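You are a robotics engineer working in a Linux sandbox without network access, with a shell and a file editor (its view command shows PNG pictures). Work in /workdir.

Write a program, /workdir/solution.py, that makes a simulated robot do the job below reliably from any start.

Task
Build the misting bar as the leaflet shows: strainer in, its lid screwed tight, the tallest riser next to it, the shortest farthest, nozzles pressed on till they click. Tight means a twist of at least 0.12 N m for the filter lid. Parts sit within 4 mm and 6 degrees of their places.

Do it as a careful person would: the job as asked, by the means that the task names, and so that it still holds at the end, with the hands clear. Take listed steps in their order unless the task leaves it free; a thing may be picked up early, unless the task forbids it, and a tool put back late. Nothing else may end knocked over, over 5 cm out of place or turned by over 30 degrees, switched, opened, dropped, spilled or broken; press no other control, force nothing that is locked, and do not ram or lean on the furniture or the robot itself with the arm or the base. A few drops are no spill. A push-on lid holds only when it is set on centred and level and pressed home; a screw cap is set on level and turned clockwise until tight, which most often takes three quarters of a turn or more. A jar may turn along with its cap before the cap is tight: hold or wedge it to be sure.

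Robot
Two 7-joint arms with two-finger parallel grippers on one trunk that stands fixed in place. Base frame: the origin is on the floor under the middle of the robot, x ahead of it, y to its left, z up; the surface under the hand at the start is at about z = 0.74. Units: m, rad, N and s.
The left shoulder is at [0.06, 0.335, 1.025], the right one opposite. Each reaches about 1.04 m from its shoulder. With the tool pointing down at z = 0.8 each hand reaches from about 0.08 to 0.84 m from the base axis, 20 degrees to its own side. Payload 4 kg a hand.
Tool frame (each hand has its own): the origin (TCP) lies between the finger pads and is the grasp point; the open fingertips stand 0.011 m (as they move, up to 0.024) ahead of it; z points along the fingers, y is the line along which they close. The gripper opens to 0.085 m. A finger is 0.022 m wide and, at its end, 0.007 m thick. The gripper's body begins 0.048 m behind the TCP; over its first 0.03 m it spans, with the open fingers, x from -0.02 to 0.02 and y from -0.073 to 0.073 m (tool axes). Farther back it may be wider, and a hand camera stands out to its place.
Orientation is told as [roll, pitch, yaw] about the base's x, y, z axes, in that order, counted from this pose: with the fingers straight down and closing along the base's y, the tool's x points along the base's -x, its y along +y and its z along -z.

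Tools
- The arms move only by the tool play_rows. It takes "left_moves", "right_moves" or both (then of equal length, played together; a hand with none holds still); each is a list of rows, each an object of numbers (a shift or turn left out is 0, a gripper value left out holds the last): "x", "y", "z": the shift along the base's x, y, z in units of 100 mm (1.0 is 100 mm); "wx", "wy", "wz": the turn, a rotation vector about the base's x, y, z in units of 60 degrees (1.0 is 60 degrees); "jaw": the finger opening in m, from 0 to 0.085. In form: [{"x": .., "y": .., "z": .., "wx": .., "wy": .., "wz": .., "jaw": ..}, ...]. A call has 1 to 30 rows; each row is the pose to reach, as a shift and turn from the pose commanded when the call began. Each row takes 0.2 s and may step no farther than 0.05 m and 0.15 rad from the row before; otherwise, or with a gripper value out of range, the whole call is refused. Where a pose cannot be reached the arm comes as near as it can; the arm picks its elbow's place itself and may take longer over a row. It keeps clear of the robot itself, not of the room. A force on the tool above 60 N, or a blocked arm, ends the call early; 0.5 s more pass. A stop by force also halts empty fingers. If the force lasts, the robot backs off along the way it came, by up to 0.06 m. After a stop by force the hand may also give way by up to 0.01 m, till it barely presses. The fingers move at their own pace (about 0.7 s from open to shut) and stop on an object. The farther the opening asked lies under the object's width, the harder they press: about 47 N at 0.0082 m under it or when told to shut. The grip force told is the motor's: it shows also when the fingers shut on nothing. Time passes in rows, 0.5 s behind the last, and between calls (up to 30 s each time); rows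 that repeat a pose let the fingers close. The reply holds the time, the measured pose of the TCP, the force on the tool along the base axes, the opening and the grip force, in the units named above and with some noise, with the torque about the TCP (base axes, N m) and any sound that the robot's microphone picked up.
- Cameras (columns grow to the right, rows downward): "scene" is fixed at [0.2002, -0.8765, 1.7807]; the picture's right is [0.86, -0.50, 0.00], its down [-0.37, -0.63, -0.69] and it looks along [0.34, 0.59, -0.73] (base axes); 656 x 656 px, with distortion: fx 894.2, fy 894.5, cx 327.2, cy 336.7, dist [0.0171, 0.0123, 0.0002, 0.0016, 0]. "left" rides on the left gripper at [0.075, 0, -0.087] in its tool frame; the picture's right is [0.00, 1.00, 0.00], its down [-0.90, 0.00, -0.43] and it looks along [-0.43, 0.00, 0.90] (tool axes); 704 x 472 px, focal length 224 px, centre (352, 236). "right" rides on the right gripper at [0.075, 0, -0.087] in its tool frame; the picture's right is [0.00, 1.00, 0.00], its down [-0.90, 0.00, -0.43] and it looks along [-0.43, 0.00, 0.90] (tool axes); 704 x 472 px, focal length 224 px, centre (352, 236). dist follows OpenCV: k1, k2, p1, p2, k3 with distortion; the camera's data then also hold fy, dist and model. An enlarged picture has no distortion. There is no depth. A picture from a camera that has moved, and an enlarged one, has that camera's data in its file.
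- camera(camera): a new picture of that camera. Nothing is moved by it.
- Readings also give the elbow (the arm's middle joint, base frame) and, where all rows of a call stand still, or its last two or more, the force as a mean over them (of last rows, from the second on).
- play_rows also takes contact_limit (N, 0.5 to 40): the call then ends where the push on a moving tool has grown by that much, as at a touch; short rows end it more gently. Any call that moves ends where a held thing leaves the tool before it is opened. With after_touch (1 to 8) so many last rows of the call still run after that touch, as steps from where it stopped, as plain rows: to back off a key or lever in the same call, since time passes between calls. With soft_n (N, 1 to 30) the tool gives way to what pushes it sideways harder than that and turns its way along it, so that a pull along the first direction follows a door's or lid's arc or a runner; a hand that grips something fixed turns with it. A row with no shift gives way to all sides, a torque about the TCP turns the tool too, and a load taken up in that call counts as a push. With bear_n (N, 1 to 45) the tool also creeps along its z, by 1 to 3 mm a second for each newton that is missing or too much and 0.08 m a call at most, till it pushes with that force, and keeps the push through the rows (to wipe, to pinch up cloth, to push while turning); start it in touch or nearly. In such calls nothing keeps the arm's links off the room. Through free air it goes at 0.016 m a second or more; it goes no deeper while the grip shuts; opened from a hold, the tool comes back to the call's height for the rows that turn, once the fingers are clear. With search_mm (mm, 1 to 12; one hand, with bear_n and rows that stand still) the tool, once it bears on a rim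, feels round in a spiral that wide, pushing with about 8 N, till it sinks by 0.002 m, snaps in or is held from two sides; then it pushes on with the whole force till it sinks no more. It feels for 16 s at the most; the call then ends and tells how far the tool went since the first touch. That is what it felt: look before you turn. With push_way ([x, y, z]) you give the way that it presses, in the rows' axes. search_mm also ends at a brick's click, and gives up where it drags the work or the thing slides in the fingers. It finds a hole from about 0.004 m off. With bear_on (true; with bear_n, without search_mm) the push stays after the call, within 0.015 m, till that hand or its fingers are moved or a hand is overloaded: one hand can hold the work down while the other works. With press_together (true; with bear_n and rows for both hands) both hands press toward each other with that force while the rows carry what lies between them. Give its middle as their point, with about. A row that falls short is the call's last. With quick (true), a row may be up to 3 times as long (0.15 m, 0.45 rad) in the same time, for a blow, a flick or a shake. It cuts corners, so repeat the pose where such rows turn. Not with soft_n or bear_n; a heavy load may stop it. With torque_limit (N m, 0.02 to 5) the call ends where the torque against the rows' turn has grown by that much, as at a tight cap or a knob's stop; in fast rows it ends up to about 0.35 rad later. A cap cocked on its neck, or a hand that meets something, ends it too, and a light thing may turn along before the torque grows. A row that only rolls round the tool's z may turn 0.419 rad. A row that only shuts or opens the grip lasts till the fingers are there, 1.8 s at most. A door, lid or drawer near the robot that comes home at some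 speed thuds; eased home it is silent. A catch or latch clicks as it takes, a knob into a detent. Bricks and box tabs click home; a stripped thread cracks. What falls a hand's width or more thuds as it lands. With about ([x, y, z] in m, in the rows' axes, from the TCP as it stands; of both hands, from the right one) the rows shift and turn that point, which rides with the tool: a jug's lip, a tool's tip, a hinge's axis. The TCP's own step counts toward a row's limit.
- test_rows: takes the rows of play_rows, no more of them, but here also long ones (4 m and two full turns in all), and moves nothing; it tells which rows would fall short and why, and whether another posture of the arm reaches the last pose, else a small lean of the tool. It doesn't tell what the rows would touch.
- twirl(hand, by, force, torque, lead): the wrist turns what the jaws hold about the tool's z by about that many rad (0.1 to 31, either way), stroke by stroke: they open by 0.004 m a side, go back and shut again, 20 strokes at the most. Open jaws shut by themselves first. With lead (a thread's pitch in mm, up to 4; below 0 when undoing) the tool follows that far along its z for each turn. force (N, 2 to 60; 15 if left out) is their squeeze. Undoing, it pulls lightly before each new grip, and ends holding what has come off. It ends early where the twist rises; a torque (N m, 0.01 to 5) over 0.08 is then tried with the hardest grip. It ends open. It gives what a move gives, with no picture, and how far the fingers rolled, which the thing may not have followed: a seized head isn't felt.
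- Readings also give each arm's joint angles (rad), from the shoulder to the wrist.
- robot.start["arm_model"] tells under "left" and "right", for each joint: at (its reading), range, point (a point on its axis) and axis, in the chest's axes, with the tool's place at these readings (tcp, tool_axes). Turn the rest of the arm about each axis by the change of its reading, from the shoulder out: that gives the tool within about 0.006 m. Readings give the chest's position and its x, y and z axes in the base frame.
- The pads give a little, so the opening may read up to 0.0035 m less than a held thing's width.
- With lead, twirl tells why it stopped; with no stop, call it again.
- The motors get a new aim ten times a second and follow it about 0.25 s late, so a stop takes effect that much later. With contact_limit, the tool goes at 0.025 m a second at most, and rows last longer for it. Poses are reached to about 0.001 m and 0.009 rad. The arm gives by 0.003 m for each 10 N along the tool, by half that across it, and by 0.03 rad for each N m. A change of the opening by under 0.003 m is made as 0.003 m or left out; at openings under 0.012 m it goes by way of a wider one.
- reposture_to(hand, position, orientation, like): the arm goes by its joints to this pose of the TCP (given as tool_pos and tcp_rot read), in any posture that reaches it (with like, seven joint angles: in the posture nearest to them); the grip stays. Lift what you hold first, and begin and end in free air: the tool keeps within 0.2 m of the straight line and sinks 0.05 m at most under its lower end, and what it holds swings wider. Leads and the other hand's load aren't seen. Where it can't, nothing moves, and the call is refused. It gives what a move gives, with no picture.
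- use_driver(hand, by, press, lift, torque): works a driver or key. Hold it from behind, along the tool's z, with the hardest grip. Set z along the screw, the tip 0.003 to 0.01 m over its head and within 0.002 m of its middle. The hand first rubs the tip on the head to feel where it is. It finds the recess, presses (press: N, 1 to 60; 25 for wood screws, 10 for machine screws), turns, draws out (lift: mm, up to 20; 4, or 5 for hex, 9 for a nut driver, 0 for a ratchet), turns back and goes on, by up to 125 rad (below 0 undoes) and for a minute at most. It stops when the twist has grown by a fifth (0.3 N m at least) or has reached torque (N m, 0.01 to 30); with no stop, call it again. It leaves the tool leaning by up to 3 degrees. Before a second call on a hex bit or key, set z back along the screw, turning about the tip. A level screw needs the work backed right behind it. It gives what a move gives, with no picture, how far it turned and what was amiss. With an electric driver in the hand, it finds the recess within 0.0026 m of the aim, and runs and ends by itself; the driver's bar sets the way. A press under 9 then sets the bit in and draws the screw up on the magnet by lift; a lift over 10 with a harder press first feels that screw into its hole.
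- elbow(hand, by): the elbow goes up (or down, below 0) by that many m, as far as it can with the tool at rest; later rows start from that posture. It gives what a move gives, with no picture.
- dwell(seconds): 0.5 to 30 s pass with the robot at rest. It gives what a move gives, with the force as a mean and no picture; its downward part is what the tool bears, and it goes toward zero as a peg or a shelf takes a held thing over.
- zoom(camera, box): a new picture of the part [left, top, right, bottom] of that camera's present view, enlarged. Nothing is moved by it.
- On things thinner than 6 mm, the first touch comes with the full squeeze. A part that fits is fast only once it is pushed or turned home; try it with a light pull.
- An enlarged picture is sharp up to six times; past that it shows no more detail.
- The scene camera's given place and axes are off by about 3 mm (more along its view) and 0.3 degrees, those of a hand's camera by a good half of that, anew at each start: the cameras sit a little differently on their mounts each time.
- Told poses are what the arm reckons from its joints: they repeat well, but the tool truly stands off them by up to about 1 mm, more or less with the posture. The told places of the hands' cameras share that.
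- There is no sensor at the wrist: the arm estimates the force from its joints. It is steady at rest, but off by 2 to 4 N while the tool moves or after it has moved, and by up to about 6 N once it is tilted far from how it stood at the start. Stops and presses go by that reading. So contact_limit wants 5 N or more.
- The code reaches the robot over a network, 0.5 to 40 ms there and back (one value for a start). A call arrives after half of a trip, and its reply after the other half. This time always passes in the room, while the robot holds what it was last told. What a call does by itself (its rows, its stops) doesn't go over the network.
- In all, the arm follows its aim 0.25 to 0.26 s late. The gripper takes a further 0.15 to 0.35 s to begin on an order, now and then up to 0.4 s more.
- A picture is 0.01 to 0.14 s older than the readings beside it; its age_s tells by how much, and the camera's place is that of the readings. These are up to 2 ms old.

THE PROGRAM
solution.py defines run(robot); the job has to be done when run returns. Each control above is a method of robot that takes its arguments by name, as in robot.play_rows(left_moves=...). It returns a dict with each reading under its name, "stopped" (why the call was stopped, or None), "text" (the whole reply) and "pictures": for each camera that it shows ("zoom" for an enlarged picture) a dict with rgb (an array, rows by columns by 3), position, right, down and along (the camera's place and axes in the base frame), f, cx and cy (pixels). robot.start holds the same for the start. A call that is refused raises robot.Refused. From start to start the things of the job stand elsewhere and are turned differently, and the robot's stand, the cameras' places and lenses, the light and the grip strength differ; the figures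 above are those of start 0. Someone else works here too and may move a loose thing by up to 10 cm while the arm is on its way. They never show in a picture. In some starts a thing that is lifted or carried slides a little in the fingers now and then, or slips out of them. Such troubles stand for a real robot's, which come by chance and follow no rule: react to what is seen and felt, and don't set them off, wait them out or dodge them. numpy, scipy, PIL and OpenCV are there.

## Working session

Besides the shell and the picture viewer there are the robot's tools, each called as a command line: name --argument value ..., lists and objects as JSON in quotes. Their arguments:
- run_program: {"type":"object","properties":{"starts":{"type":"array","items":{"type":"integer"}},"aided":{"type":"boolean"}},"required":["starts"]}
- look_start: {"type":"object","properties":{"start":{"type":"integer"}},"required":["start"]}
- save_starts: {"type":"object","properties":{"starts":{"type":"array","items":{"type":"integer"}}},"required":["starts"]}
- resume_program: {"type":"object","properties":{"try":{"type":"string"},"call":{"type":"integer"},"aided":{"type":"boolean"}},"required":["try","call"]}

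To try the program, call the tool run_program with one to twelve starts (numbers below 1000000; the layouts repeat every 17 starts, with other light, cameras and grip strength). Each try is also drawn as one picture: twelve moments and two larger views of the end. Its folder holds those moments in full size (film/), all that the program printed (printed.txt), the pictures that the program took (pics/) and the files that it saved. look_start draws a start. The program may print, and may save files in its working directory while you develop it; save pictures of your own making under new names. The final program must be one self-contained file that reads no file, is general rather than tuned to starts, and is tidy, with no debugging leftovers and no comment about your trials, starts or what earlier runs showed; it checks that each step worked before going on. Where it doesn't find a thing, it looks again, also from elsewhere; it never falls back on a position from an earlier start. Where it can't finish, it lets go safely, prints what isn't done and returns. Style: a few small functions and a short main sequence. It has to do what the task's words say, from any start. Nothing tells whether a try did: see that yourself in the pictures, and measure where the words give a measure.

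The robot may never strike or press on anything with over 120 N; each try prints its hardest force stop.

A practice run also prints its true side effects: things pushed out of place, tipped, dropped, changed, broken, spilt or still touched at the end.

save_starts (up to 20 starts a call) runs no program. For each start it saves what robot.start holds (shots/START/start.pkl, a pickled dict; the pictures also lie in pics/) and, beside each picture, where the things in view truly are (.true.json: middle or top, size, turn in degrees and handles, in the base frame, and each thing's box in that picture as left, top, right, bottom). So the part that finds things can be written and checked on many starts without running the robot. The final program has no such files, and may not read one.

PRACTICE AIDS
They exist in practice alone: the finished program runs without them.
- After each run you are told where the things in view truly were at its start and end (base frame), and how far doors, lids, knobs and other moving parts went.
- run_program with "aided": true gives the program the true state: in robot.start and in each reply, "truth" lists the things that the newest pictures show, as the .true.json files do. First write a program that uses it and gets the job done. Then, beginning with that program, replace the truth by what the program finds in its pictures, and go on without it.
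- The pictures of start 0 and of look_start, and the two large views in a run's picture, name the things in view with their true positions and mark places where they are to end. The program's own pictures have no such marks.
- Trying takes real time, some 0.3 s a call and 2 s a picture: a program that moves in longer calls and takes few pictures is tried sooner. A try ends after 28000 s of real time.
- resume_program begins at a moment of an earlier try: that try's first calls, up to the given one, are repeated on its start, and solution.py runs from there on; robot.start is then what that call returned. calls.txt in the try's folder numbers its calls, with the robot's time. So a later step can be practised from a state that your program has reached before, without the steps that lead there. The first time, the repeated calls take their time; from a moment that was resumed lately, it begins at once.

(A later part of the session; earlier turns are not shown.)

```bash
        arm.held = held.turned(turn(swing(held.axis, unit(held.axis * [1, 0, 1]))), held.foot)

    def present(self, arm, seat):
        """Carries the part over its seat. Returns the hand's heading and a picture of the host taken on the way."""
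        bench, solids = self.bench, self.bench.solids()
        heading, path = first_route(arm, rank_headings(arm, arm.held, seat, bench, solids),
                                    lambda heading: seat_waypoints(arm.held, seat, bench.host(seat), heading), solids)
        if not path:
            raise Trouble(f"there is no way to bring the {seat.shape.name} to its seat")
        arm.follow(path)
        self.measure_held(arm)
        return heading, arm.zoom([bench.host(seat)], past_load=True)

    def insert(self, arm, seat):
        """Lines the part up with its host by sight and lowers it in. Returns the host as it was seen."""
        heading, first_look = self.present(arm, seat)
        host = locate(nudged(self.bench.host(seat)), [first_look], UPRIGHT)
        if host.score < FOUND - 0.1:
            raise Trouble(f"the {seat.host.name} is not where it was")
        for along, across in (0, 0), (1.3, 0), (-1.3, 0), (0, 1.3), (0, -1.3), (2.6, 0), (-2.6, 0):
            arm.move(upright_over(arm.held, host.at(seat.rim) + HOVER * Z, heading))
            host = fit(host, [first_look, arm.zoom([host], past_load=True)], (0.02, 0.02, 4 * MM, 0.005))
            self.measure_held(arm)
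            rim = host.at(seat.rim) + turn(heading * Z) @ [along * MM, across * MM, 0]
            arm.move(upright_over(arm.held, rim + 0.02 * Z, heading), 0.01)
            arm.move(arm.pose + (rim + 6 * MM * Z - arm.load.foot), 0.005)
            unloaded, arm.clicked = arm.reading("wrist_force")[2], False
            arm.feel(arm.pose + (rim - (seat.depth + 3 * MM) * Z - arm.load.foot), 2 * MM)
            depth = rim[2] - arm.load.foot[2]
            if depth > 3.5 * MM and arm.holds():
                arm.push_down(min(seat.force, 30), seat.depth - depth + 6 * MM, unloaded)
                arm.ease_off(unloaded)
                return host
            arm.move(arm.pose + 0.015 * Z, 0.008)
        raise Trouble(f"the {seat.shape.name} does not go in")

    def press(self, arm, point, force, without):
        """Presses down on a point with the tips or the side of the shut fingers, and stays there."""
        solids = self.bench.solids()
        spots = (DOWNWARD, [0, 0, fingertip(0)]), (turn(-np.pi / 2 * Y) @ turn(np.pi * Z) @ DOWNWARD, [-0.011, 0, 0.014])
        poses = [Pose(point - turn(yaw * Z) @ axes @ spot, turn(yaw * Z) @ axes)
                 for axes, spot in spots for yaw in around(24)]
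        ranked = best_first(((arm.strain(pose + 0.02 * Z), pose) for pose in poses),
                            lambda pose: crowding([pose + 7 * MM * Z], 0, solids))
        arm.set_jaw(0)
        pose, path = first_route(arm, ranked, lambda pose: [pose + 0.02 * Z, pose], solids)
        if not path:
            raise Trouble("there is no way to press there")
        arm.follow(path)
        unloaded, arm.clicked = arm.reading("wrist_force")[2], False
        arm.feel(pose + -5 * MM * Z, 2 * MM)
        arm.push_down(force, 0.018, unloaded)

    def standing_proud(self, arm, seat, host):
        """Looks at a part that has been put in. Returns it, and by how much it is too high."""
        hidden = seat.shape.length - seat.shape.crown if seat.host in (BOWL, PORT) else -1.0
        home = Part(seat.shape, host.at(seat.rim) - seat.depth * Z, Z, hidden)
        guesses = [home.shifted(rise * MM * Z) for rise in (0, 4, 8, 12)]
        part = locate(guesses, [arm.zoom(guesses)], (2 * MM, 2 * MM, 0.01, 0.05))
        if part.score < FOUND - 0.1 or np.linalg.norm((part.middle - home.middle)[:2]) > 6 * MM or part.axis[2] < 0.99:
            raise Trouble(f"the {seat.shape.name} does not sit in its place")
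        return part, part.middle[2] - home.middle[2]

    def install(self, seat):
        arm = self.fetch(seat)
        host = self.insert(arm, seat)
        self.let_go(arm)
        self.bench.built[seat] = seat.depth
        part, proud = self.standing_proud(arm, seat, host)
        if not arm.clicked and (proud > 3 * MM or seat.shape is NOZZLE):
            self.press(arm, part.at(part.shape.length), max(seat.force, 8), [])
            arm.move(arm.pose + 0.025 * Z)

    def tighten(self):
        bench, arm = self.bench, self.left
        self.park(arm)
        self.press(self.right, bench.socket(PORT_YS[-1]) + PORT.length * Z, 15, [])
        lid = bench.seated(LID_SEAT)
        arm.set_jaw(0.07)
        poses = [side_grip(lid, LID.grips[0], 0, roll) for roll in around(24)]
        pose, path = first_route(arm, best_first(((arm.strain(p), p) for p in poses), lambda p: 0),
                                 lambda p: [backed(p, 0.045), p], bench.solids())
        arm.follow(path)
        seen = locate([lid], [arm.zoom([lid])], (0.02, 0.02, 4 * MM, 0.05))
        pose += (seen.middle - lid.middle) * [1, 1, 0]
        arm.move(backed(pose, 0.04))
        arm.feel(pose, 4 * MM)
        for _ in range(3):
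            stopped = arm.act("twirl", hand=arm.side, by=25, force=25, torque=TORQUE, lead=3)
            if stopped:
                break
        bench.built[LID_SEAT] = LID_SEAT.depth + pose.p[2] - arm.pose.p[2]
        arm.move(arm.pose + 0.05 * Z)
        self.right.move(self.right.pose + 0.03 * Z)

    def recover(self):
        for arm in self.arms:
            if arm.holds():
                self.set_down(arm)
            arm.held = None

    def attempt(self, step, *arguments):
        for _ in range(TRIES):
            try:
                self.recover()
                return step(*arguments) or True
            except Trouble as trouble:
                print(f"Trouble: {trouble}")
        return False


def run(robot):
    job = Job(robot)
    job.look_round()
    for seat in job.todo:
        if not job.attempt(job.install, seat):
            print("Not done:", seat.name)
            break
        if seat is LID_SEAT:
            job.attempt(job.tighten)
    for arm in job.arms:
        job.park(arm)
E
cat > dev/hook.py <<'E'


# ======== dev hooks
import time as _t, traceback as _tb, sys as _sys
from PIL import Image as _I
np.set_printoptions(precision=1, suppress=True, linewidth=220)
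_S = {'n': 0, 'job': None, 'truth': None}
_LOG = open('log.txt', 'w')
def _log(*a):
    j = _S['job']; print(f"[{j.left.readings['clock'] if j and hasattr(j,'left') else 0:6.1f}]", *a, file=_LOG, flush=True)
def _mm(v): return (np.asarray(v) * 1e3).round(1)
def _ov(part, pics, tag):
    ims = []
    for p in pics:
        im = p.rgb.astype(np.uint8).copy(); u = p.project(outline(part, p)[0])
        for a in u: cv2.circle(im, (int(a[0]), int(a[1])), 1, (255, 255, 0), -1)
        u = p.project(part.surface(part.hidden)); c = (u.min(0) + u.max(0)) / 2; h = int(np.clip((u.max(0) - u.min(0)).max() * .75, 30, 400))
        ims.append(cv2.resize(cv2.getRectSubPix(im, (2 * h, 2 * h), (float(np.clip(c[0], 0, 703)), float(np.clip(c[1], 0, 471)))), (240, 240), interpolation=cv2.INTER_AREA))
    im = np.hstack(ims); _S['n'] += 1
    cv2.putText(im, f"{_S['n']} {tag} {part.score:.2f}", (2, 14), 0, .5, (255, 255, 255), 1, cv2.LINE_AA)
    _I.fromarray(im).save(f"f{_S['n']:03d}_{tag}.jpg", quality=85)
def _vs(part):
    T = [t for t in _S['truth'] or [] if part.shape.name in t['name']]
    if not T: return ''
    mid = part.at(part.shape.length / 2); t = min(T, key=lambda t: np.linalg.norm(t['centre'] - mid))
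    return f"err {_mm(mid - t['centre'])} tilt {t['tilt']}"
def _wrapfit(name):
    f = globals()[name]
    def g(a, pics, *r, **k):
        out = f(a, pics, *r, **k); who = _sys._getframe(1).f_code.co_name
        if who == '<genexpr>': who = _sys._getframe(2).f_code.co_name
        if who not in ('locate', '<listcomp>') and (who != 'find_racked' or out.score > .3):
            _ov(out, pics, who[:11]); _log(f"   fit#{_S['n']} {who} {out.shape.name} {out.score:.2f} foot {_mm(out.foot)} tilt {np.degrees(angle(out.axis, Z)):.1f}", _vs(out))
        return out
    globals()[name] = g
_wrapfit('locate'); _wrapfit('fit')
def _wrap(cls, name, show=None):
    f = getattr(cls, name)
    def g(self, *a, **k):
        if cls is Job: _S['job'] = self
        t0 = _t.process_time()
        if cls is Job and name not in ('go_high', 'measure_held'): _log(name, *[getattr(x, 'name', getattr(x, 'side', '')) for x in a])
        out = f(self, *a, **k)
        if show: show(self, a, out)
        return out
    setattr(cls, name, g)
def _st(arm): return f"{arm.side} p {_mm(arm.pose.p)} q {' '.join('%.2f' % v for v in arm.reading('joint angles'))} F {arm.reading('wrist_force')} gap {_mm(arm.reading('finger_gap'))} gf {arm.reading('grasp_force')} elb {_mm(arm.reading('elbow')).round()}"
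for _n in ('install', 'tighten', 'set_down', 'press', 'search', 'insert', 'look_round'): _wrap(Job, _n)
_wrap(Job, 'take', lambda s, a, o: _log('  took', o, _st(a[0]), 'opening', _mm(a[1].opening), 'tool tilt %.0f' % np.degrees(angle(a[1].pose.R[:, 2], -Z)), 'beta %.0f' % np.degrees(np.arctan2(a[1].pose.R[:, 0] @ a[1].part.axis, -a[1].pose.R[:, 2] @ a[1].part.axis))))
_wrap(Job, 'present', lambda s, a, o: _log('  presented heading %.0f' % np.degrees(o[0]), _st(a[0])))
_wrap(Job, 'measure_held', lambda s, a, o: _log('  held foot', _mm(a[0].held.foot), 'slant %.1f' % np.degrees(np.arctan2(a[0].held.axis[0], -a[0].held.axis[2]))))
_wrap(Job, 'standing_proud', lambda s, a, o: _log('  proud', _mm(o[1]), 'off', _mm(o[0].foot - a[2].foot)[:2]))
_wrap(Arm, 'feel', lambda s, a, o: _log('  feel short', _mm(o), 'lat', _mm(s.pose.p - a[0].p)[:2], 'F', s.reading('wrist_force'), 'stop' if s.readings['stopped'] else ''))
_wrap(Arm, 'push_down', lambda s, a, o: _log('  pushed', _mm(s.pose.p), 'F', s.reading('wrist_force'), 'from', a[2], 'click', s.clicked))
def _acted(s, a, o):
    r = s.readings
    if a[0] != 'play_rows' or (o and 'as much as was asked' not in o) or r.pop('heard', None): _log('  act', a[0], o, _st(s), r['text'][-200:] if a[0] == 'twirl' else '', str(r['text'].split('heard')[1][:30]) if 'heard' in r['text'] else '')
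_wrap(Arm, 'act', _acted)
def _tested(s, a, o):
    if not o: _log('  unreachable', s.side, _mm(a[0][-1].p), _S.get('text', '')[-150:])
_wrap(Arm, 'can_follow', _tested)
class _R:
    def __init__(s, r): s.r = r; s.Refused = r.Refused; s.start = r.start
    def __getattr__(s, n):
        def g(**k):
            o = getattr(s.r, n)(**k)
            if n in ('camera', 'zoom') and o.get('truth'): _S['truth'] = o['truth']
            if n == 'test_rows': _S['text'] = o['text']
            return o
        return g
_print = print
def print(*a, **k):
    if 'file' not in k: _log('>>', *a)
    _print(*a, **k)
_run = run
def run(robot):
    try: _run(_R(robot))
    except Exception: _log(_tb.format_exc()); raise
    _log('cpu', _t.process_time())
E
cat > dev/build.sh <<'E'
cd /workdir; cat src/*.py > solution.py; if [ -n "$1" ]; then cat dev/hook.py >> solution.py; [ -f "dev/$1.py" ] && cat dev/$1.py >> solution.py; fi; python3 -m pyflakes solution.py 2>/dev/null | head; python3 -c "import ast;ast.parse(open('solution.py').read())"; wc -l solution.py
E
sh dev/build.sh dbg
cat > dev/t_plan.py <<'E'
import sys; sys.path.insert(0,'/workdir/dev')
from dbg import *
S=load('e')
class FA(S.Arm):
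    def __init__(s,side,c):
        s.c=c; s.pic=S.Picture(c); s.side=side; s.sign=1 if side=='left' else -1; s.shoulder=np.array([.06,.335*s.sign,1.025]); s.held=None
        s.readings={side+'_tool_pos':[.55,.22 if side=='left' else -.3,1.05],side+'_tcp_rot':[0,.26,np.pi],side+'_finger_gap':.085}
    eye=property(lambda s:s.pic.eye)
    def look(s): return s.pic
    def can_follow(s,p): return True
    def zoom(s,parts):
        u=s.pic.project(np.mean([p.middle for p in parts],0))
        z=min(s.c['zooms'],key=lambda z:np.linalg.norm(s.pic.project(np.array(z['truth']['centre']))-u))
        if np.linalg.norm(s.pic.project(np.array(z['truth']['centre']))-u)>30: return s.pic
        return S.Picture(z)
def desc(g):
    if g is None: return 'NONE'
    return f"b{np.degrees(np.arctan2(g.pose.R[:,0]@g.part.axis,-g.pose.R[:,2]@g.part.axis)):.0f} t{np.degrees(S.angle(g.pose.R[:,2],-S.Z)):.0f} o{g.opening*1e3:.0f}"
for s in map(int,sys.argv[1:] or range(17)):
    o=ov(s); L,R=FA('left',o['left']),FA('right',o['right']); B=S.Bench([L.pic,R.pic]); out=[]; t0=time.time()
    for A,seats in ((L,[S.STRAINER_SEAT,S.LID_SEAT]),(R,S.RISER_SEATS+S.NOZZLE_SEATS)):
        B.survey(A,[x.shape for x in seats])
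        for seat in seats:
            H=B.having(seat.shape)
            if not H: out.append(seat.shape.name+' MISSING'); continue
            g,_=S.plan_grasp(A,B,{p:list(S.seating_grips(A,p,seat,B)) for p in H}); t=desc(g)
            if not g: g,_=S.plan_grasp(A,B,{p:list(S.shifting_grips(p)) for p in H}); t='SHIFT '+desc(g)+(f' skew{np.degrees(S.angle(g.pose.R[:,1],g.part.axis)):.0f}' if g else '')
            out.append(f'{seat.shape.name[:2]} {H[0].score:.2f} {t}'); B.loose.remove(g.part if g else H[0]); B.built[seat]=seat.depth
    print(s,'|'.join(out),round(time.time()-t0),flush=True)
E
timeout 550 python3 dev/t_plan.py 0 1 2 8
```

```text
1200 solution.py
0 st 0.80 b12 t12 o45|fi 0.63 b12 t12 o66|ta 0.79 b12 t12 o31|me 0.78 b0 t0 o31|sh 0.82 b-0 t0 o31|no 0.69 b90 t0 o37|no 0.69 b90 t0 o37|no 0.69 b90 t6 o31 13
1 st 0.82 b90 t6 o45|fi 0.60 b12 t12 o67|ta 0.76 b25 t25 o31|me 0.73 b25 t25 o31|sh 0.79 b12 t12 o31|no 0.78 b90 t0 o37|no 0.78 b90 t0 o37|no 0.78 b90 t0 o37 10
2 st 0.83 b-0 t0 o45|fi 0.70 b12 t12 o67|ta 0.81 b25 t25 o31|me 0.78 b25 t25 o31|sh 0.79 b25 t25 o31|no 0.76 b90 t6 o37|no 0.76 SHIFT b90 t0 o45 skew2|no 0.66 SHIFT b-90 t0 o43 skew104 23
8 st 0.80 b12 t12 o45|fi 0.65 b25 t25 o67|ta 0.67 b25 t25 o31|me 0.71 b25 t25 o31|sh 0.74 b12 t12 o31|no 0.73 b90 t0 o37|no 0.73 b97 t7 o37|no 0.70 SHIFT NONE 28
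```

```bash
cd /workdir; ls; ls src dev runs; wc -l src/*; cat src/a_head.py src/b_vision.py
```

```text
dev
pics
runs
shots
solution.py
src
start0
dev:
build.sh
c1.py
c2.py
c3.py
c4.py
data.py
dbg.py
e1.py
e10.py
e11.py
e2.py
e3.py
e4.py
e5.py
e6.py
e7.py
e8.py
e9.py
fit0.py
g1.py
hook.py
k1.py
lib0.py
sheet.py
t_plan.py
t_survey.py

runs:
002_start10
003_start10
004_start13
005_start13
006_start13
007_start13
008_start13
009_start13
010_start13
011_start10
012_start0
012_start18
012_start19
012_start22
012_start26
012_start28
012_start31
012_start32
013_start0
014_start0
014_start1
014_start2
014_start3
014_start4
014_start5
014_start6
014_start7
014_start8
015_start10
015_start11
015_start12
015_start13
015_start14
015_start15
015_start16
015_start9

src:
a_head.py
b_vision.py
c_scene.py
d_arm.py
e_plan.py
f_job.py
  198 src/a_head.py
  183 src/b_vision.py
  164 src/c_scene.py
  155 src/d_arm.py
  136 src/e_plan.py
  260 src/f_job.py
 1096 total
"""Builds the misting bar: strainer, filter lid, three risers and three nozzles."""
import heapq
from dataclasses import dataclass, replace
from functools import cache, cached_property
from itertools import islice, product, takewhile

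import cv2
import numpy as np
from scipy.spatial.transform import Rotation

MM = 1e-3
X, Y, Z = np.eye(3)
TABLE_Z, BOARD_Z, RACK_Z = 0.740, 0.752, 0.780


class Trouble(Exception):
    """A step did not go as planned."""


# ---------------------------------------------------------------- geometry

def unit(v):
    return v / np.maximum(np.linalg.norm(v, axis=-1, keepdims=True), 1e-12)


def turn(rotvec):
    return Rotation.from_rotvec(rotvec).as_matrix()


def angle(a, b):
    return np.arctan2(np.linalg.norm(np.cross(a, b)), a @ b)


def swing(a, b):
    """Rotation vector of the shortest turn that takes direction a to direction b."""
    return unit(np.cross(a, b) + 1e-9 * np.cross(a, [0.6, 0.7, 0.4])) * angle(a, b)


def around(count):
    return np.arange(count) * 2 * np.pi / count


@dataclass(frozen=True, eq=False)
class Pose:
    """A frame: its origin p and its axes, the columns of R."""
    p: np.ndarray
    R: np.ndarray

    def __matmul__(self, other):
        return Pose(self.place(other.p), self.R @ other.R)

    def __add__(self, shift):
        return Pose(self.p + shift, self.R)

    def place(self, points):
        return self.p + np.asarray(points) @ self.R.T

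    def local(self, points):
        return (points - self.p) @ self.R

    def inverse(self):
        return Pose(-self.p @ self.R, self.R.T)


@dataclass(frozen=True, eq=False)
class Solid:
    """A box about a frame's origin, or with two half sizes a cylinder along its z."""
    frame: Pose
    half: tuple

    def distance(self, points):
        local = self.frame.local(points)
        if len(self.half) == 2:
            local = np.stack([np.hypot(local[..., 0], local[..., 1]), local[..., 2]], -1)
        beyond = abs(local) - self.half
        return np.linalg.norm(beyond.clip(0), axis=-1) + beyond.max(-1).clip(None, 0)


def block(frame, low, high):
    return Solid(Pose(frame.place(np.add(low, high) / 2), frame.R), tuple(np.subtract(high, low) / 2))


def clearance(points, solids):
    return min((solid.distance(points).min() for solid in solids), default=np.inf)


@dataclass(frozen=True, eq=False)
class Shape:
    """A body of revolution: its section as (radius, height over the foot) in mm."""
    name: str
    section: tuple
    crown: float = 1.0      # how much of its top shows when it stands in a socket
    grips: tuple = ()       # heights at which to take it
    jaw: float = 0.0        # the opening asked for to hold it
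    bands: tuple = ()       # (colour, from height, to height in mm, weight), the most telling one first

    @cached_property
    def corners(self):
        return np.array(self.section) * MM

    @cached_property
    def radius(self):
        return self.corners[:, 0].max()

    @cached_property
    def length(self):
        return self.corners[:, 1].max()

    @cached_property
    def raster(self):
        """The inside of the section in cells of 0.1 mm, with an empty border."""
        cells = np.zeros((round(self.length * 1e4) + 3, round(self.radius * 1e4) + 3), np.uint8)
        cv2.fillPoly(cells, [np.round(self.corners * 1e4 + [0, 1]).astype(np.int32)], 1)
        return cv2.erode(cells, np.ones((3, 3), np.uint8))

    def contains(self, points):
        row = np.clip(points[..., 2] * 1e4 + 1.5, 0, self.raster.shape[0] - 1)
        col = np.clip(np.hypot(points[..., 0], points[..., 1]) * 1e4 + 0.5, 0, self.raster.shape[1] - 1)
        return self.raster[row.astype(int), col.astype(int)] > 0


def riser(name, length):
    section = (0, 0), (7.45, 0), (7.45, length - 12), (5, length - 12), (5, length - 2), (3.5, length), (0, length)
    return Shape(name, section, crown=0.03, grips=((length - 30) * MM, 0.05))


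RISERS = riser("tall riser", 142), riser("medium riser", 112), riser("short riser", 82)
STRAINER = Shape("strainer", ((0, 0), (12.5, 0), (14.4, 2), (14.4, 8), (13.8, 8.2), (13.8, 37.8), (14.4, 38),
                              (14.4, 50), (12.5, 52), (0, 52)), crown=0.012, grips=(0.047,), jaw=0.025,
                 bands=(("red", 38, 52, 1), ("grey", 8.2, 37.8, 0.3), ("red", 0, 8, 1)))
LID = Shape("filter lid", ((0, 20), (21, 20), (21, 0), (25.3, 0), (25.2, 33.6), (0, 33.6)),
            grips=(0.018,), jaw=0.045, bands=(("lid", 0, 34, 1),))
NOZZLE = Shape("nozzle", ((0, 12), (5.3, 12), (5.3, 0), (10.4, 0), (10.4, 18), (6, 23.4), (4, 23.6), (4, 28), (0, 28)),
               grips=(0.009, 0.012), bands=(("blue", 0, 23.4, 1), ("brass", 23.6, 28, 3)))
BOWL = Shape("bowl", ((15.1, 0), (20.1, 0), (20.1, 38), (15.1, 38)), crown=0.002)
PORT = Shape("port", ((7.7, 0), (11.7, 0), (11.7, 19.5), (11.7, 23.5), (7.7, 23.5)), crown=0.0045)


@dataclass(frozen=True, eq=False)
class Seat:
    """The place of one part in the finished bar."""
    name: str
    shape: Shape
    host: Shape         # what the part goes into or onto; its foot is at SOCKET_Z
    y: float            # along the manifold, from its middle
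    rim: float          # the part starts to go in this high over the host's foot
    depth: float        # and then goes this far
    force: float        # under at most this push


SOCKET_Z, BOWL_Y, PORT_YS = 0.789, 0.0935, (0.0135, -0.0515, -0.1165)
STRAINER_SEAT = Seat("strainer in the bowl", STRAINER, BOWL, BOWL_Y, BOWL.length, BOWL.length, 0)
LID_SEAT = Seat("lid on the bowl", LID, STRAINER, BOWL_Y, BOWL.length, 0.007, 0)
RISER_SEATS = [Seat(f"{r.name} in its port", r, PORT, y, PORT.length, PORT.length, 12) for r, y in zip(RISERS, PORT_YS)]
NOZZLE_SEATS = [Seat(f"nozzle on the {r.name}", NOZZLE, r, y, r.length, 0.012, 48) for r, y in zip(RISERS, PORT_YS)]


@dataclass(frozen=True, eq=False)
class Part:
    """A shape in its place. The lowest `hidden` metres of it are out of sight."""
    shape: Shape
    foot: np.ndarray
    axis: np.ndarray
    hidden: float = -1.0
    score: float = 0.0

    def at(self, height):
        return self.foot + height * self.axis

    @property
    def middle(self):
        """The middle of what is in sight."""
        return self.at((max(self.hidden, 0) + self.shape.length) / 2)

    @cached_property
    def frame(self):
        return Pose(self.foot, turn(swing(Z, self.axis)))

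    @cached_property
    def solid(self):
        return Solid(self.frame + self.axis * self.shape.length / 2, (self.shape.radius, self.shape.length / 2))

    def moved(self, pose):
        return replace(self, foot=pose.place(self.foot), axis=pose.R @ self.axis)

    def shifted(self, shift):
        return replace(self, foot=self.foot + shift)

    def turned(self, rotation, pivot):
        return self.moved(Pose(pivot - rotation @ pivot, rotation))

    def surface(self, low=0.0, high=1.0):
        """Points round the corners of its section, between two heights."""
        corners = self.shape.corners[abs(2 * self.shape.corners[:, 1] - low - high) < high - low + 1e-5]
        r, z, a = np.broadcast_arrays(*corners.T[..., None], around(20))
        return self.frame.place(np.stack([r * np.cos(a), r * np.sin(a), z], -1).reshape(-1, 3))


# ---------------------------------------------------------------- pictures

def ramp(value, low, high):
    return np.clip((value - low) / (high - low), 0, 1)


class Picture:
    def __init__(self, data, held=None):
        self.held = held
        self.rgb = data["rgb"].astype(np.float32)
        self.eye = np.array(data["position"])
        self.axes = np.array([data["right"], data["down"], data["along"]])
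        self.f, self.centre = data["f"], np.array([data["cx"], data["cy"]])

    def project(self, points):
        local = (points - self.eye) @ self.axes.T
        return self.centre + self.f * local[..., :2] / np.maximum(local[..., 2:], MM)

    def pixel(self, point):
        """The width in metres that a pixel covers at this point."""
        return max((point - self.eye) @ self.axes[2], MM) / self.f

    def shows(self, points):
        """Which of the points lie within the picture and not behind a part in the hand."""
        where = self.project(points)
        inside = ((where > 3) & (where < np.array(self.rgb.shape[1::-1]) - 3)).all(-1)
        if self.held is None:
            return inside
        rays = points[:, None] + (self.eye - points[:, None]) * np.linspace(0, 1, 60)[:, None]
        return inside & (self.held.solid.distance(rays).min(1) > 1.5 * MM)

    def sample(self, image, points):
        """The image's values at a 2-d array of points, NaN outside it."""
        where = (self.project(points) - 0.5).astype(np.float32)
        return cv2.remap(image, where, None, cv2.INTER_LINEAR, borderValue=(np.nan,) * 4)

    @cached_property
    def tone(self):
        return cv2.GaussianBlur(self.rgb, (0, 0), 1.0)

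    @cached_property
    def colours(self):
        """For each colour that matters, how much every pixel looks like it, from 0 to 1."""
        total = self.rgb.sum(-1) + 10
        r, g, b = np.moveaxis(self.rgb, -1, 0) / total
        green, warm, light = 2 * g - r - b, r - b, total / 775
        plain = ramp(green, 0.11, 0.06)
        return {"board": 1 - plain, "lid": ramp(green, 0.18, 0.25), "red": ramp(green, -0.05, -0.11),
                "blue": ramp(warm, -0.09, -0.16), "brass": ramp(warm, 0.18, 0.3), "light": light * plain,
                "grey": ramp(abs(green), 0.1, 0.05) * ramp(abs(warm), 0.14, 0.06)}


def outline(part, picture):
    """Points on the edges of a part that the picture can show, and the ways across these edges."""
    frame, corners = part.frame, part.shape.corners
    view = frame.local(picture.eye)
    rows = [(r, z, a, 0, 0, 1) for r, z in corners if r > 0 for a in around(int(16 + 2 * r / MM))]
    for (r1, z1), (r2, z2) in zip(corners, corners[1:]):
        if z2 - z1 < MM:
            continue
        slope = (r2 - r1) / (z2 - z1)
        cosine = (r1 + slope * (view[2] - z1)) / (np.hypot(*view[:2]) + 1e-9)
        if abs(cosine) < 1:
            rows += [(r1 + slope * (z - z1), z, np.arctan2(view[1], view[0]) + side * np.arccos(cosine), slope, 1, 0)
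                     for z in np.arange(z1 + 0.6 * MM, z2, 1.5 * MM) for side in (-1, 1)]
    r, z, a, outward, upward, sideways = np.array(rows).T
    cos, sin = np.cos(a), np.sin(a)
    points = np.c_[r * cos, r * sin, z]
    tangents = np.c_[outward * cos - sideways * sin, outward * sin + sideways * cos, upward]
    sight = unit(view - points)
    rays = points[:, None] + sight[:, None] * np.geomspace(0.3 * MM, 0.15, 40)[:, None]
    shown = (z > part.hidden) & ~part.shape.contains(rays).any(1)
    points, across = frame.place(points), unit(np.cross(tangents, sight)) @ frame.R.T
    shown &= picture.shows(points)
    return points[shown], across[shown]


def edge_offsets(picture, points, across, reach):
    """How far from each point the picture has its edge, and how clear that edge is."""
    offsets, step = np.linspace(-reach, reach, 21, retstep=True)
    tones = picture.sample(picture.tone, points[:, None] + across[:, None] * offsets[:, None])
    slope = np.nan_to_num(np.linalg.norm(tones[:, 2:] - tones[:, :-2], axis=-1))
    before, here, after = slope[:, :-2], slope[:, 1:-1], slope[:, 2:]
    peaks = here * ((here > before) & (here >= after)) * np.exp(-2 * (offsets[2:-2] / reach) ** 2)
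    best = np.arange(len(points)), peaks.argmax(1)
    fine = 0.5 * (before - after)[best] / np.minimum((before - 2 * here + after)[best], -1e-6)
    span = min(2 * step / picture.pixel(points.mean(0)), 2.5)
    contrast = here[best] / span / np.sqrt(np.nan_to_num(tones[:, 10]).mean(-1) + 10)
    return offsets[2:-2][best[1]] + step * fine.clip(-1, 1), (peaks[best] > 0) * ramp(contrast, 0.1, 0.6)


def fit(guess, pictures, loose, rounds=12):
    """Moves a part till its outline lies on the pictures' edges, and scores the match from 0 to 1.

    `loose` tells how far off the guess may be: in x, y, z and in the lean of its axis.
    """
    part, drift, reach = guess, np.zeros(6), max(0.25 * guess.shape.radius, 3.5 * MM)
    stiffness = np.diag(1 / np.array([*loose, loose[3], loose[3]]) ** 2)
    for stage in np.minimum(np.linspace(0, 1.3, rounds), 1):
        normal, right, matches = stiffness.copy(), -stiffness @ drift, []
        for picture in pictures:
            pixel = picture.pixel(part.middle)
            width = reach ** (1 - stage) * (4 * pixel) ** stage
            points, across = outline(part, picture)
            if len(points) < 8:
                continue
            offset, clear = edge_offsets(picture, points, across, width)
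            levers = np.c_[across, np.cross(points - part.middle, across)]
            weighted = levers.T * clear / (1 + (4 * offset / width) ** 2) * 3 / width ** 2
            normal += weighted @ levers
            right += weighted @ offset
            matches.extend(clear * np.exp(-(offset / max(1.5 * pixel, 0.3 * MM)) ** 2))
        step = np.linalg.solve(normal, right)
        drift += step
        part = part.turned(turn(step[3:]), part.middle).shifted(step[:3])
    return replace(part, score=sum(matches) / (len(matches) + 10))


def slide_to_colours(guesses, picture, reach=20):
    """Shifts each guess across the picture to where its colours match best, and scores that."""
    shape = guesses[0].shape
    cell = shape.radius / 20 / picture.pixel(guesses[0].middle)
    corners = np.vstack([picture.project(g.surface()) for g in guesses])
    origin, size = corners.min(0), (np.ptp(corners, axis=0) / cell).astype(int) + 2
    grid = np.float32(origin + cell * np.mgrid[-reach:size[0] + reach, -reach:size[1] + reach].T - 0.5)
    seen = [weight * (cv2.remap(picture.colours[colour], grid, None, cv2.INTER_LINEAR, borderValue=0.35) - 0.4)
            for colour, _, _, weight in shape.bands]
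    for guess in guesses:
        canvas, level = np.full(size[::-1], -1, np.int16), guess.frame.local(picture.eye)[2] / MM
        for k in np.argsort([-abs((low + high) / 2 - level) for _, low, high, _ in shape.bands]):
            points = (picture.project(guess.surface(*np.array(shape.bands[k][1:3]) * MM)) - origin) / cell
            cv2.fillConvexPoly(canvas, cv2.convexHull(np.round(points).astype(np.int32)), int(k))
        gain = sum(cv2.matchTemplate(view, np.float32(canvas == k), cv2.TM_CCORR) for k, view in enumerate(seen))
        _, best, _, at = cv2.minMaxLoc(gain)
        shift = (np.array(at) - reach) * cell * picture.pixel(guess.middle) @ picture.axes[:2]
        yield replace(guess.shifted(shift), score=best / 1000)


def locate(guesses, pictures, loose):
    """The best fit that can be made from the guesses. The first is the likeliest and wins a close contest."""
    if guesses[0].shape.bands:
        rough = list(slide_to_colours(guesses, pictures[-1]))
    else:
        rough = [fit(guess, pictures, loose, rounds=4) for guess in guesses]
    chosen, least = rough[:1], max(part.score for part in rough) - 0.15
    for part in sorted(rough, key=lambda p: -p.score):
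        if part.score > least and all(angle(part.axis, other.axis) > 0.3 or
                                      np.linalg.norm(part.foot - other.foot) > 3 * MM for other in chosen):
            chosen.append(part)
    fits = [fit(part, pictures, loose) for part in chosen[:7]]
    return max(fits, key=lambda part: part.score + 0.05 * (part is fits[0]))


CELL = 2 * MM
GRID = np.stack(np.meshgrid(np.arange(0.2, 1.0, CELL), np.arange(-0.75, 0.75, CELL), indexing="ij"), -1)


def match(pictures, colour, z, inside, outside, yaws=(0,), where=True, apart=0.02):
    """Yields (score, pose), best first, where on the level z a pattern has the colour and its surround has not.

    Both are lists of rectangles: x, y, half width in x, half width in y.
    """
    points = np.dstack([GRID, np.full(GRID.shape[:2], z)])
    view = np.fmax.reduce([p.sample(p.colours[colour], points) for p in pictures])
    where, view = where & np.isfinite(view), np.nan_to_num(view)
    cells = int(max(np.hypot(abs(x) + u, abs(y) + v) for x, y, u, v in outside) / CELL)
    offsets = np.moveaxis(np.mgrid[-cells:cells + 1, -cells:cells + 1], 0, -1) * CELL
    best, best_yaw = np.full(view.shape, -np.inf), np.zeros(view.shape)
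    for yaw in yaws:
        local = offsets @ turn(yaw * Z)[:2, :2]
        inner, outer = (np.max([ramp((box[2:] - abs(local - box[:2])).min(-1), -CELL / 2, CELL / 2)
                                for box in boxes], 0) for boxes in (inside, outside))
        outer *= 1 - inner
        score = cv2.filter2D(view, -1, inner / inner.sum() - outer / outer.sum())
        best_yaw[score > best] = yaw
        best = np.maximum(best, score)
    best[~where] = -np.inf
    while True:
        cell = np.unravel_index(best.argmax(), best.shape)
        yield best[cell], Pose(points[cell], turn(best_yaw[cell] * Z))
        best[np.linalg.norm(GRID - GRID[cell], axis=-1) < apart] = -np.inf
```

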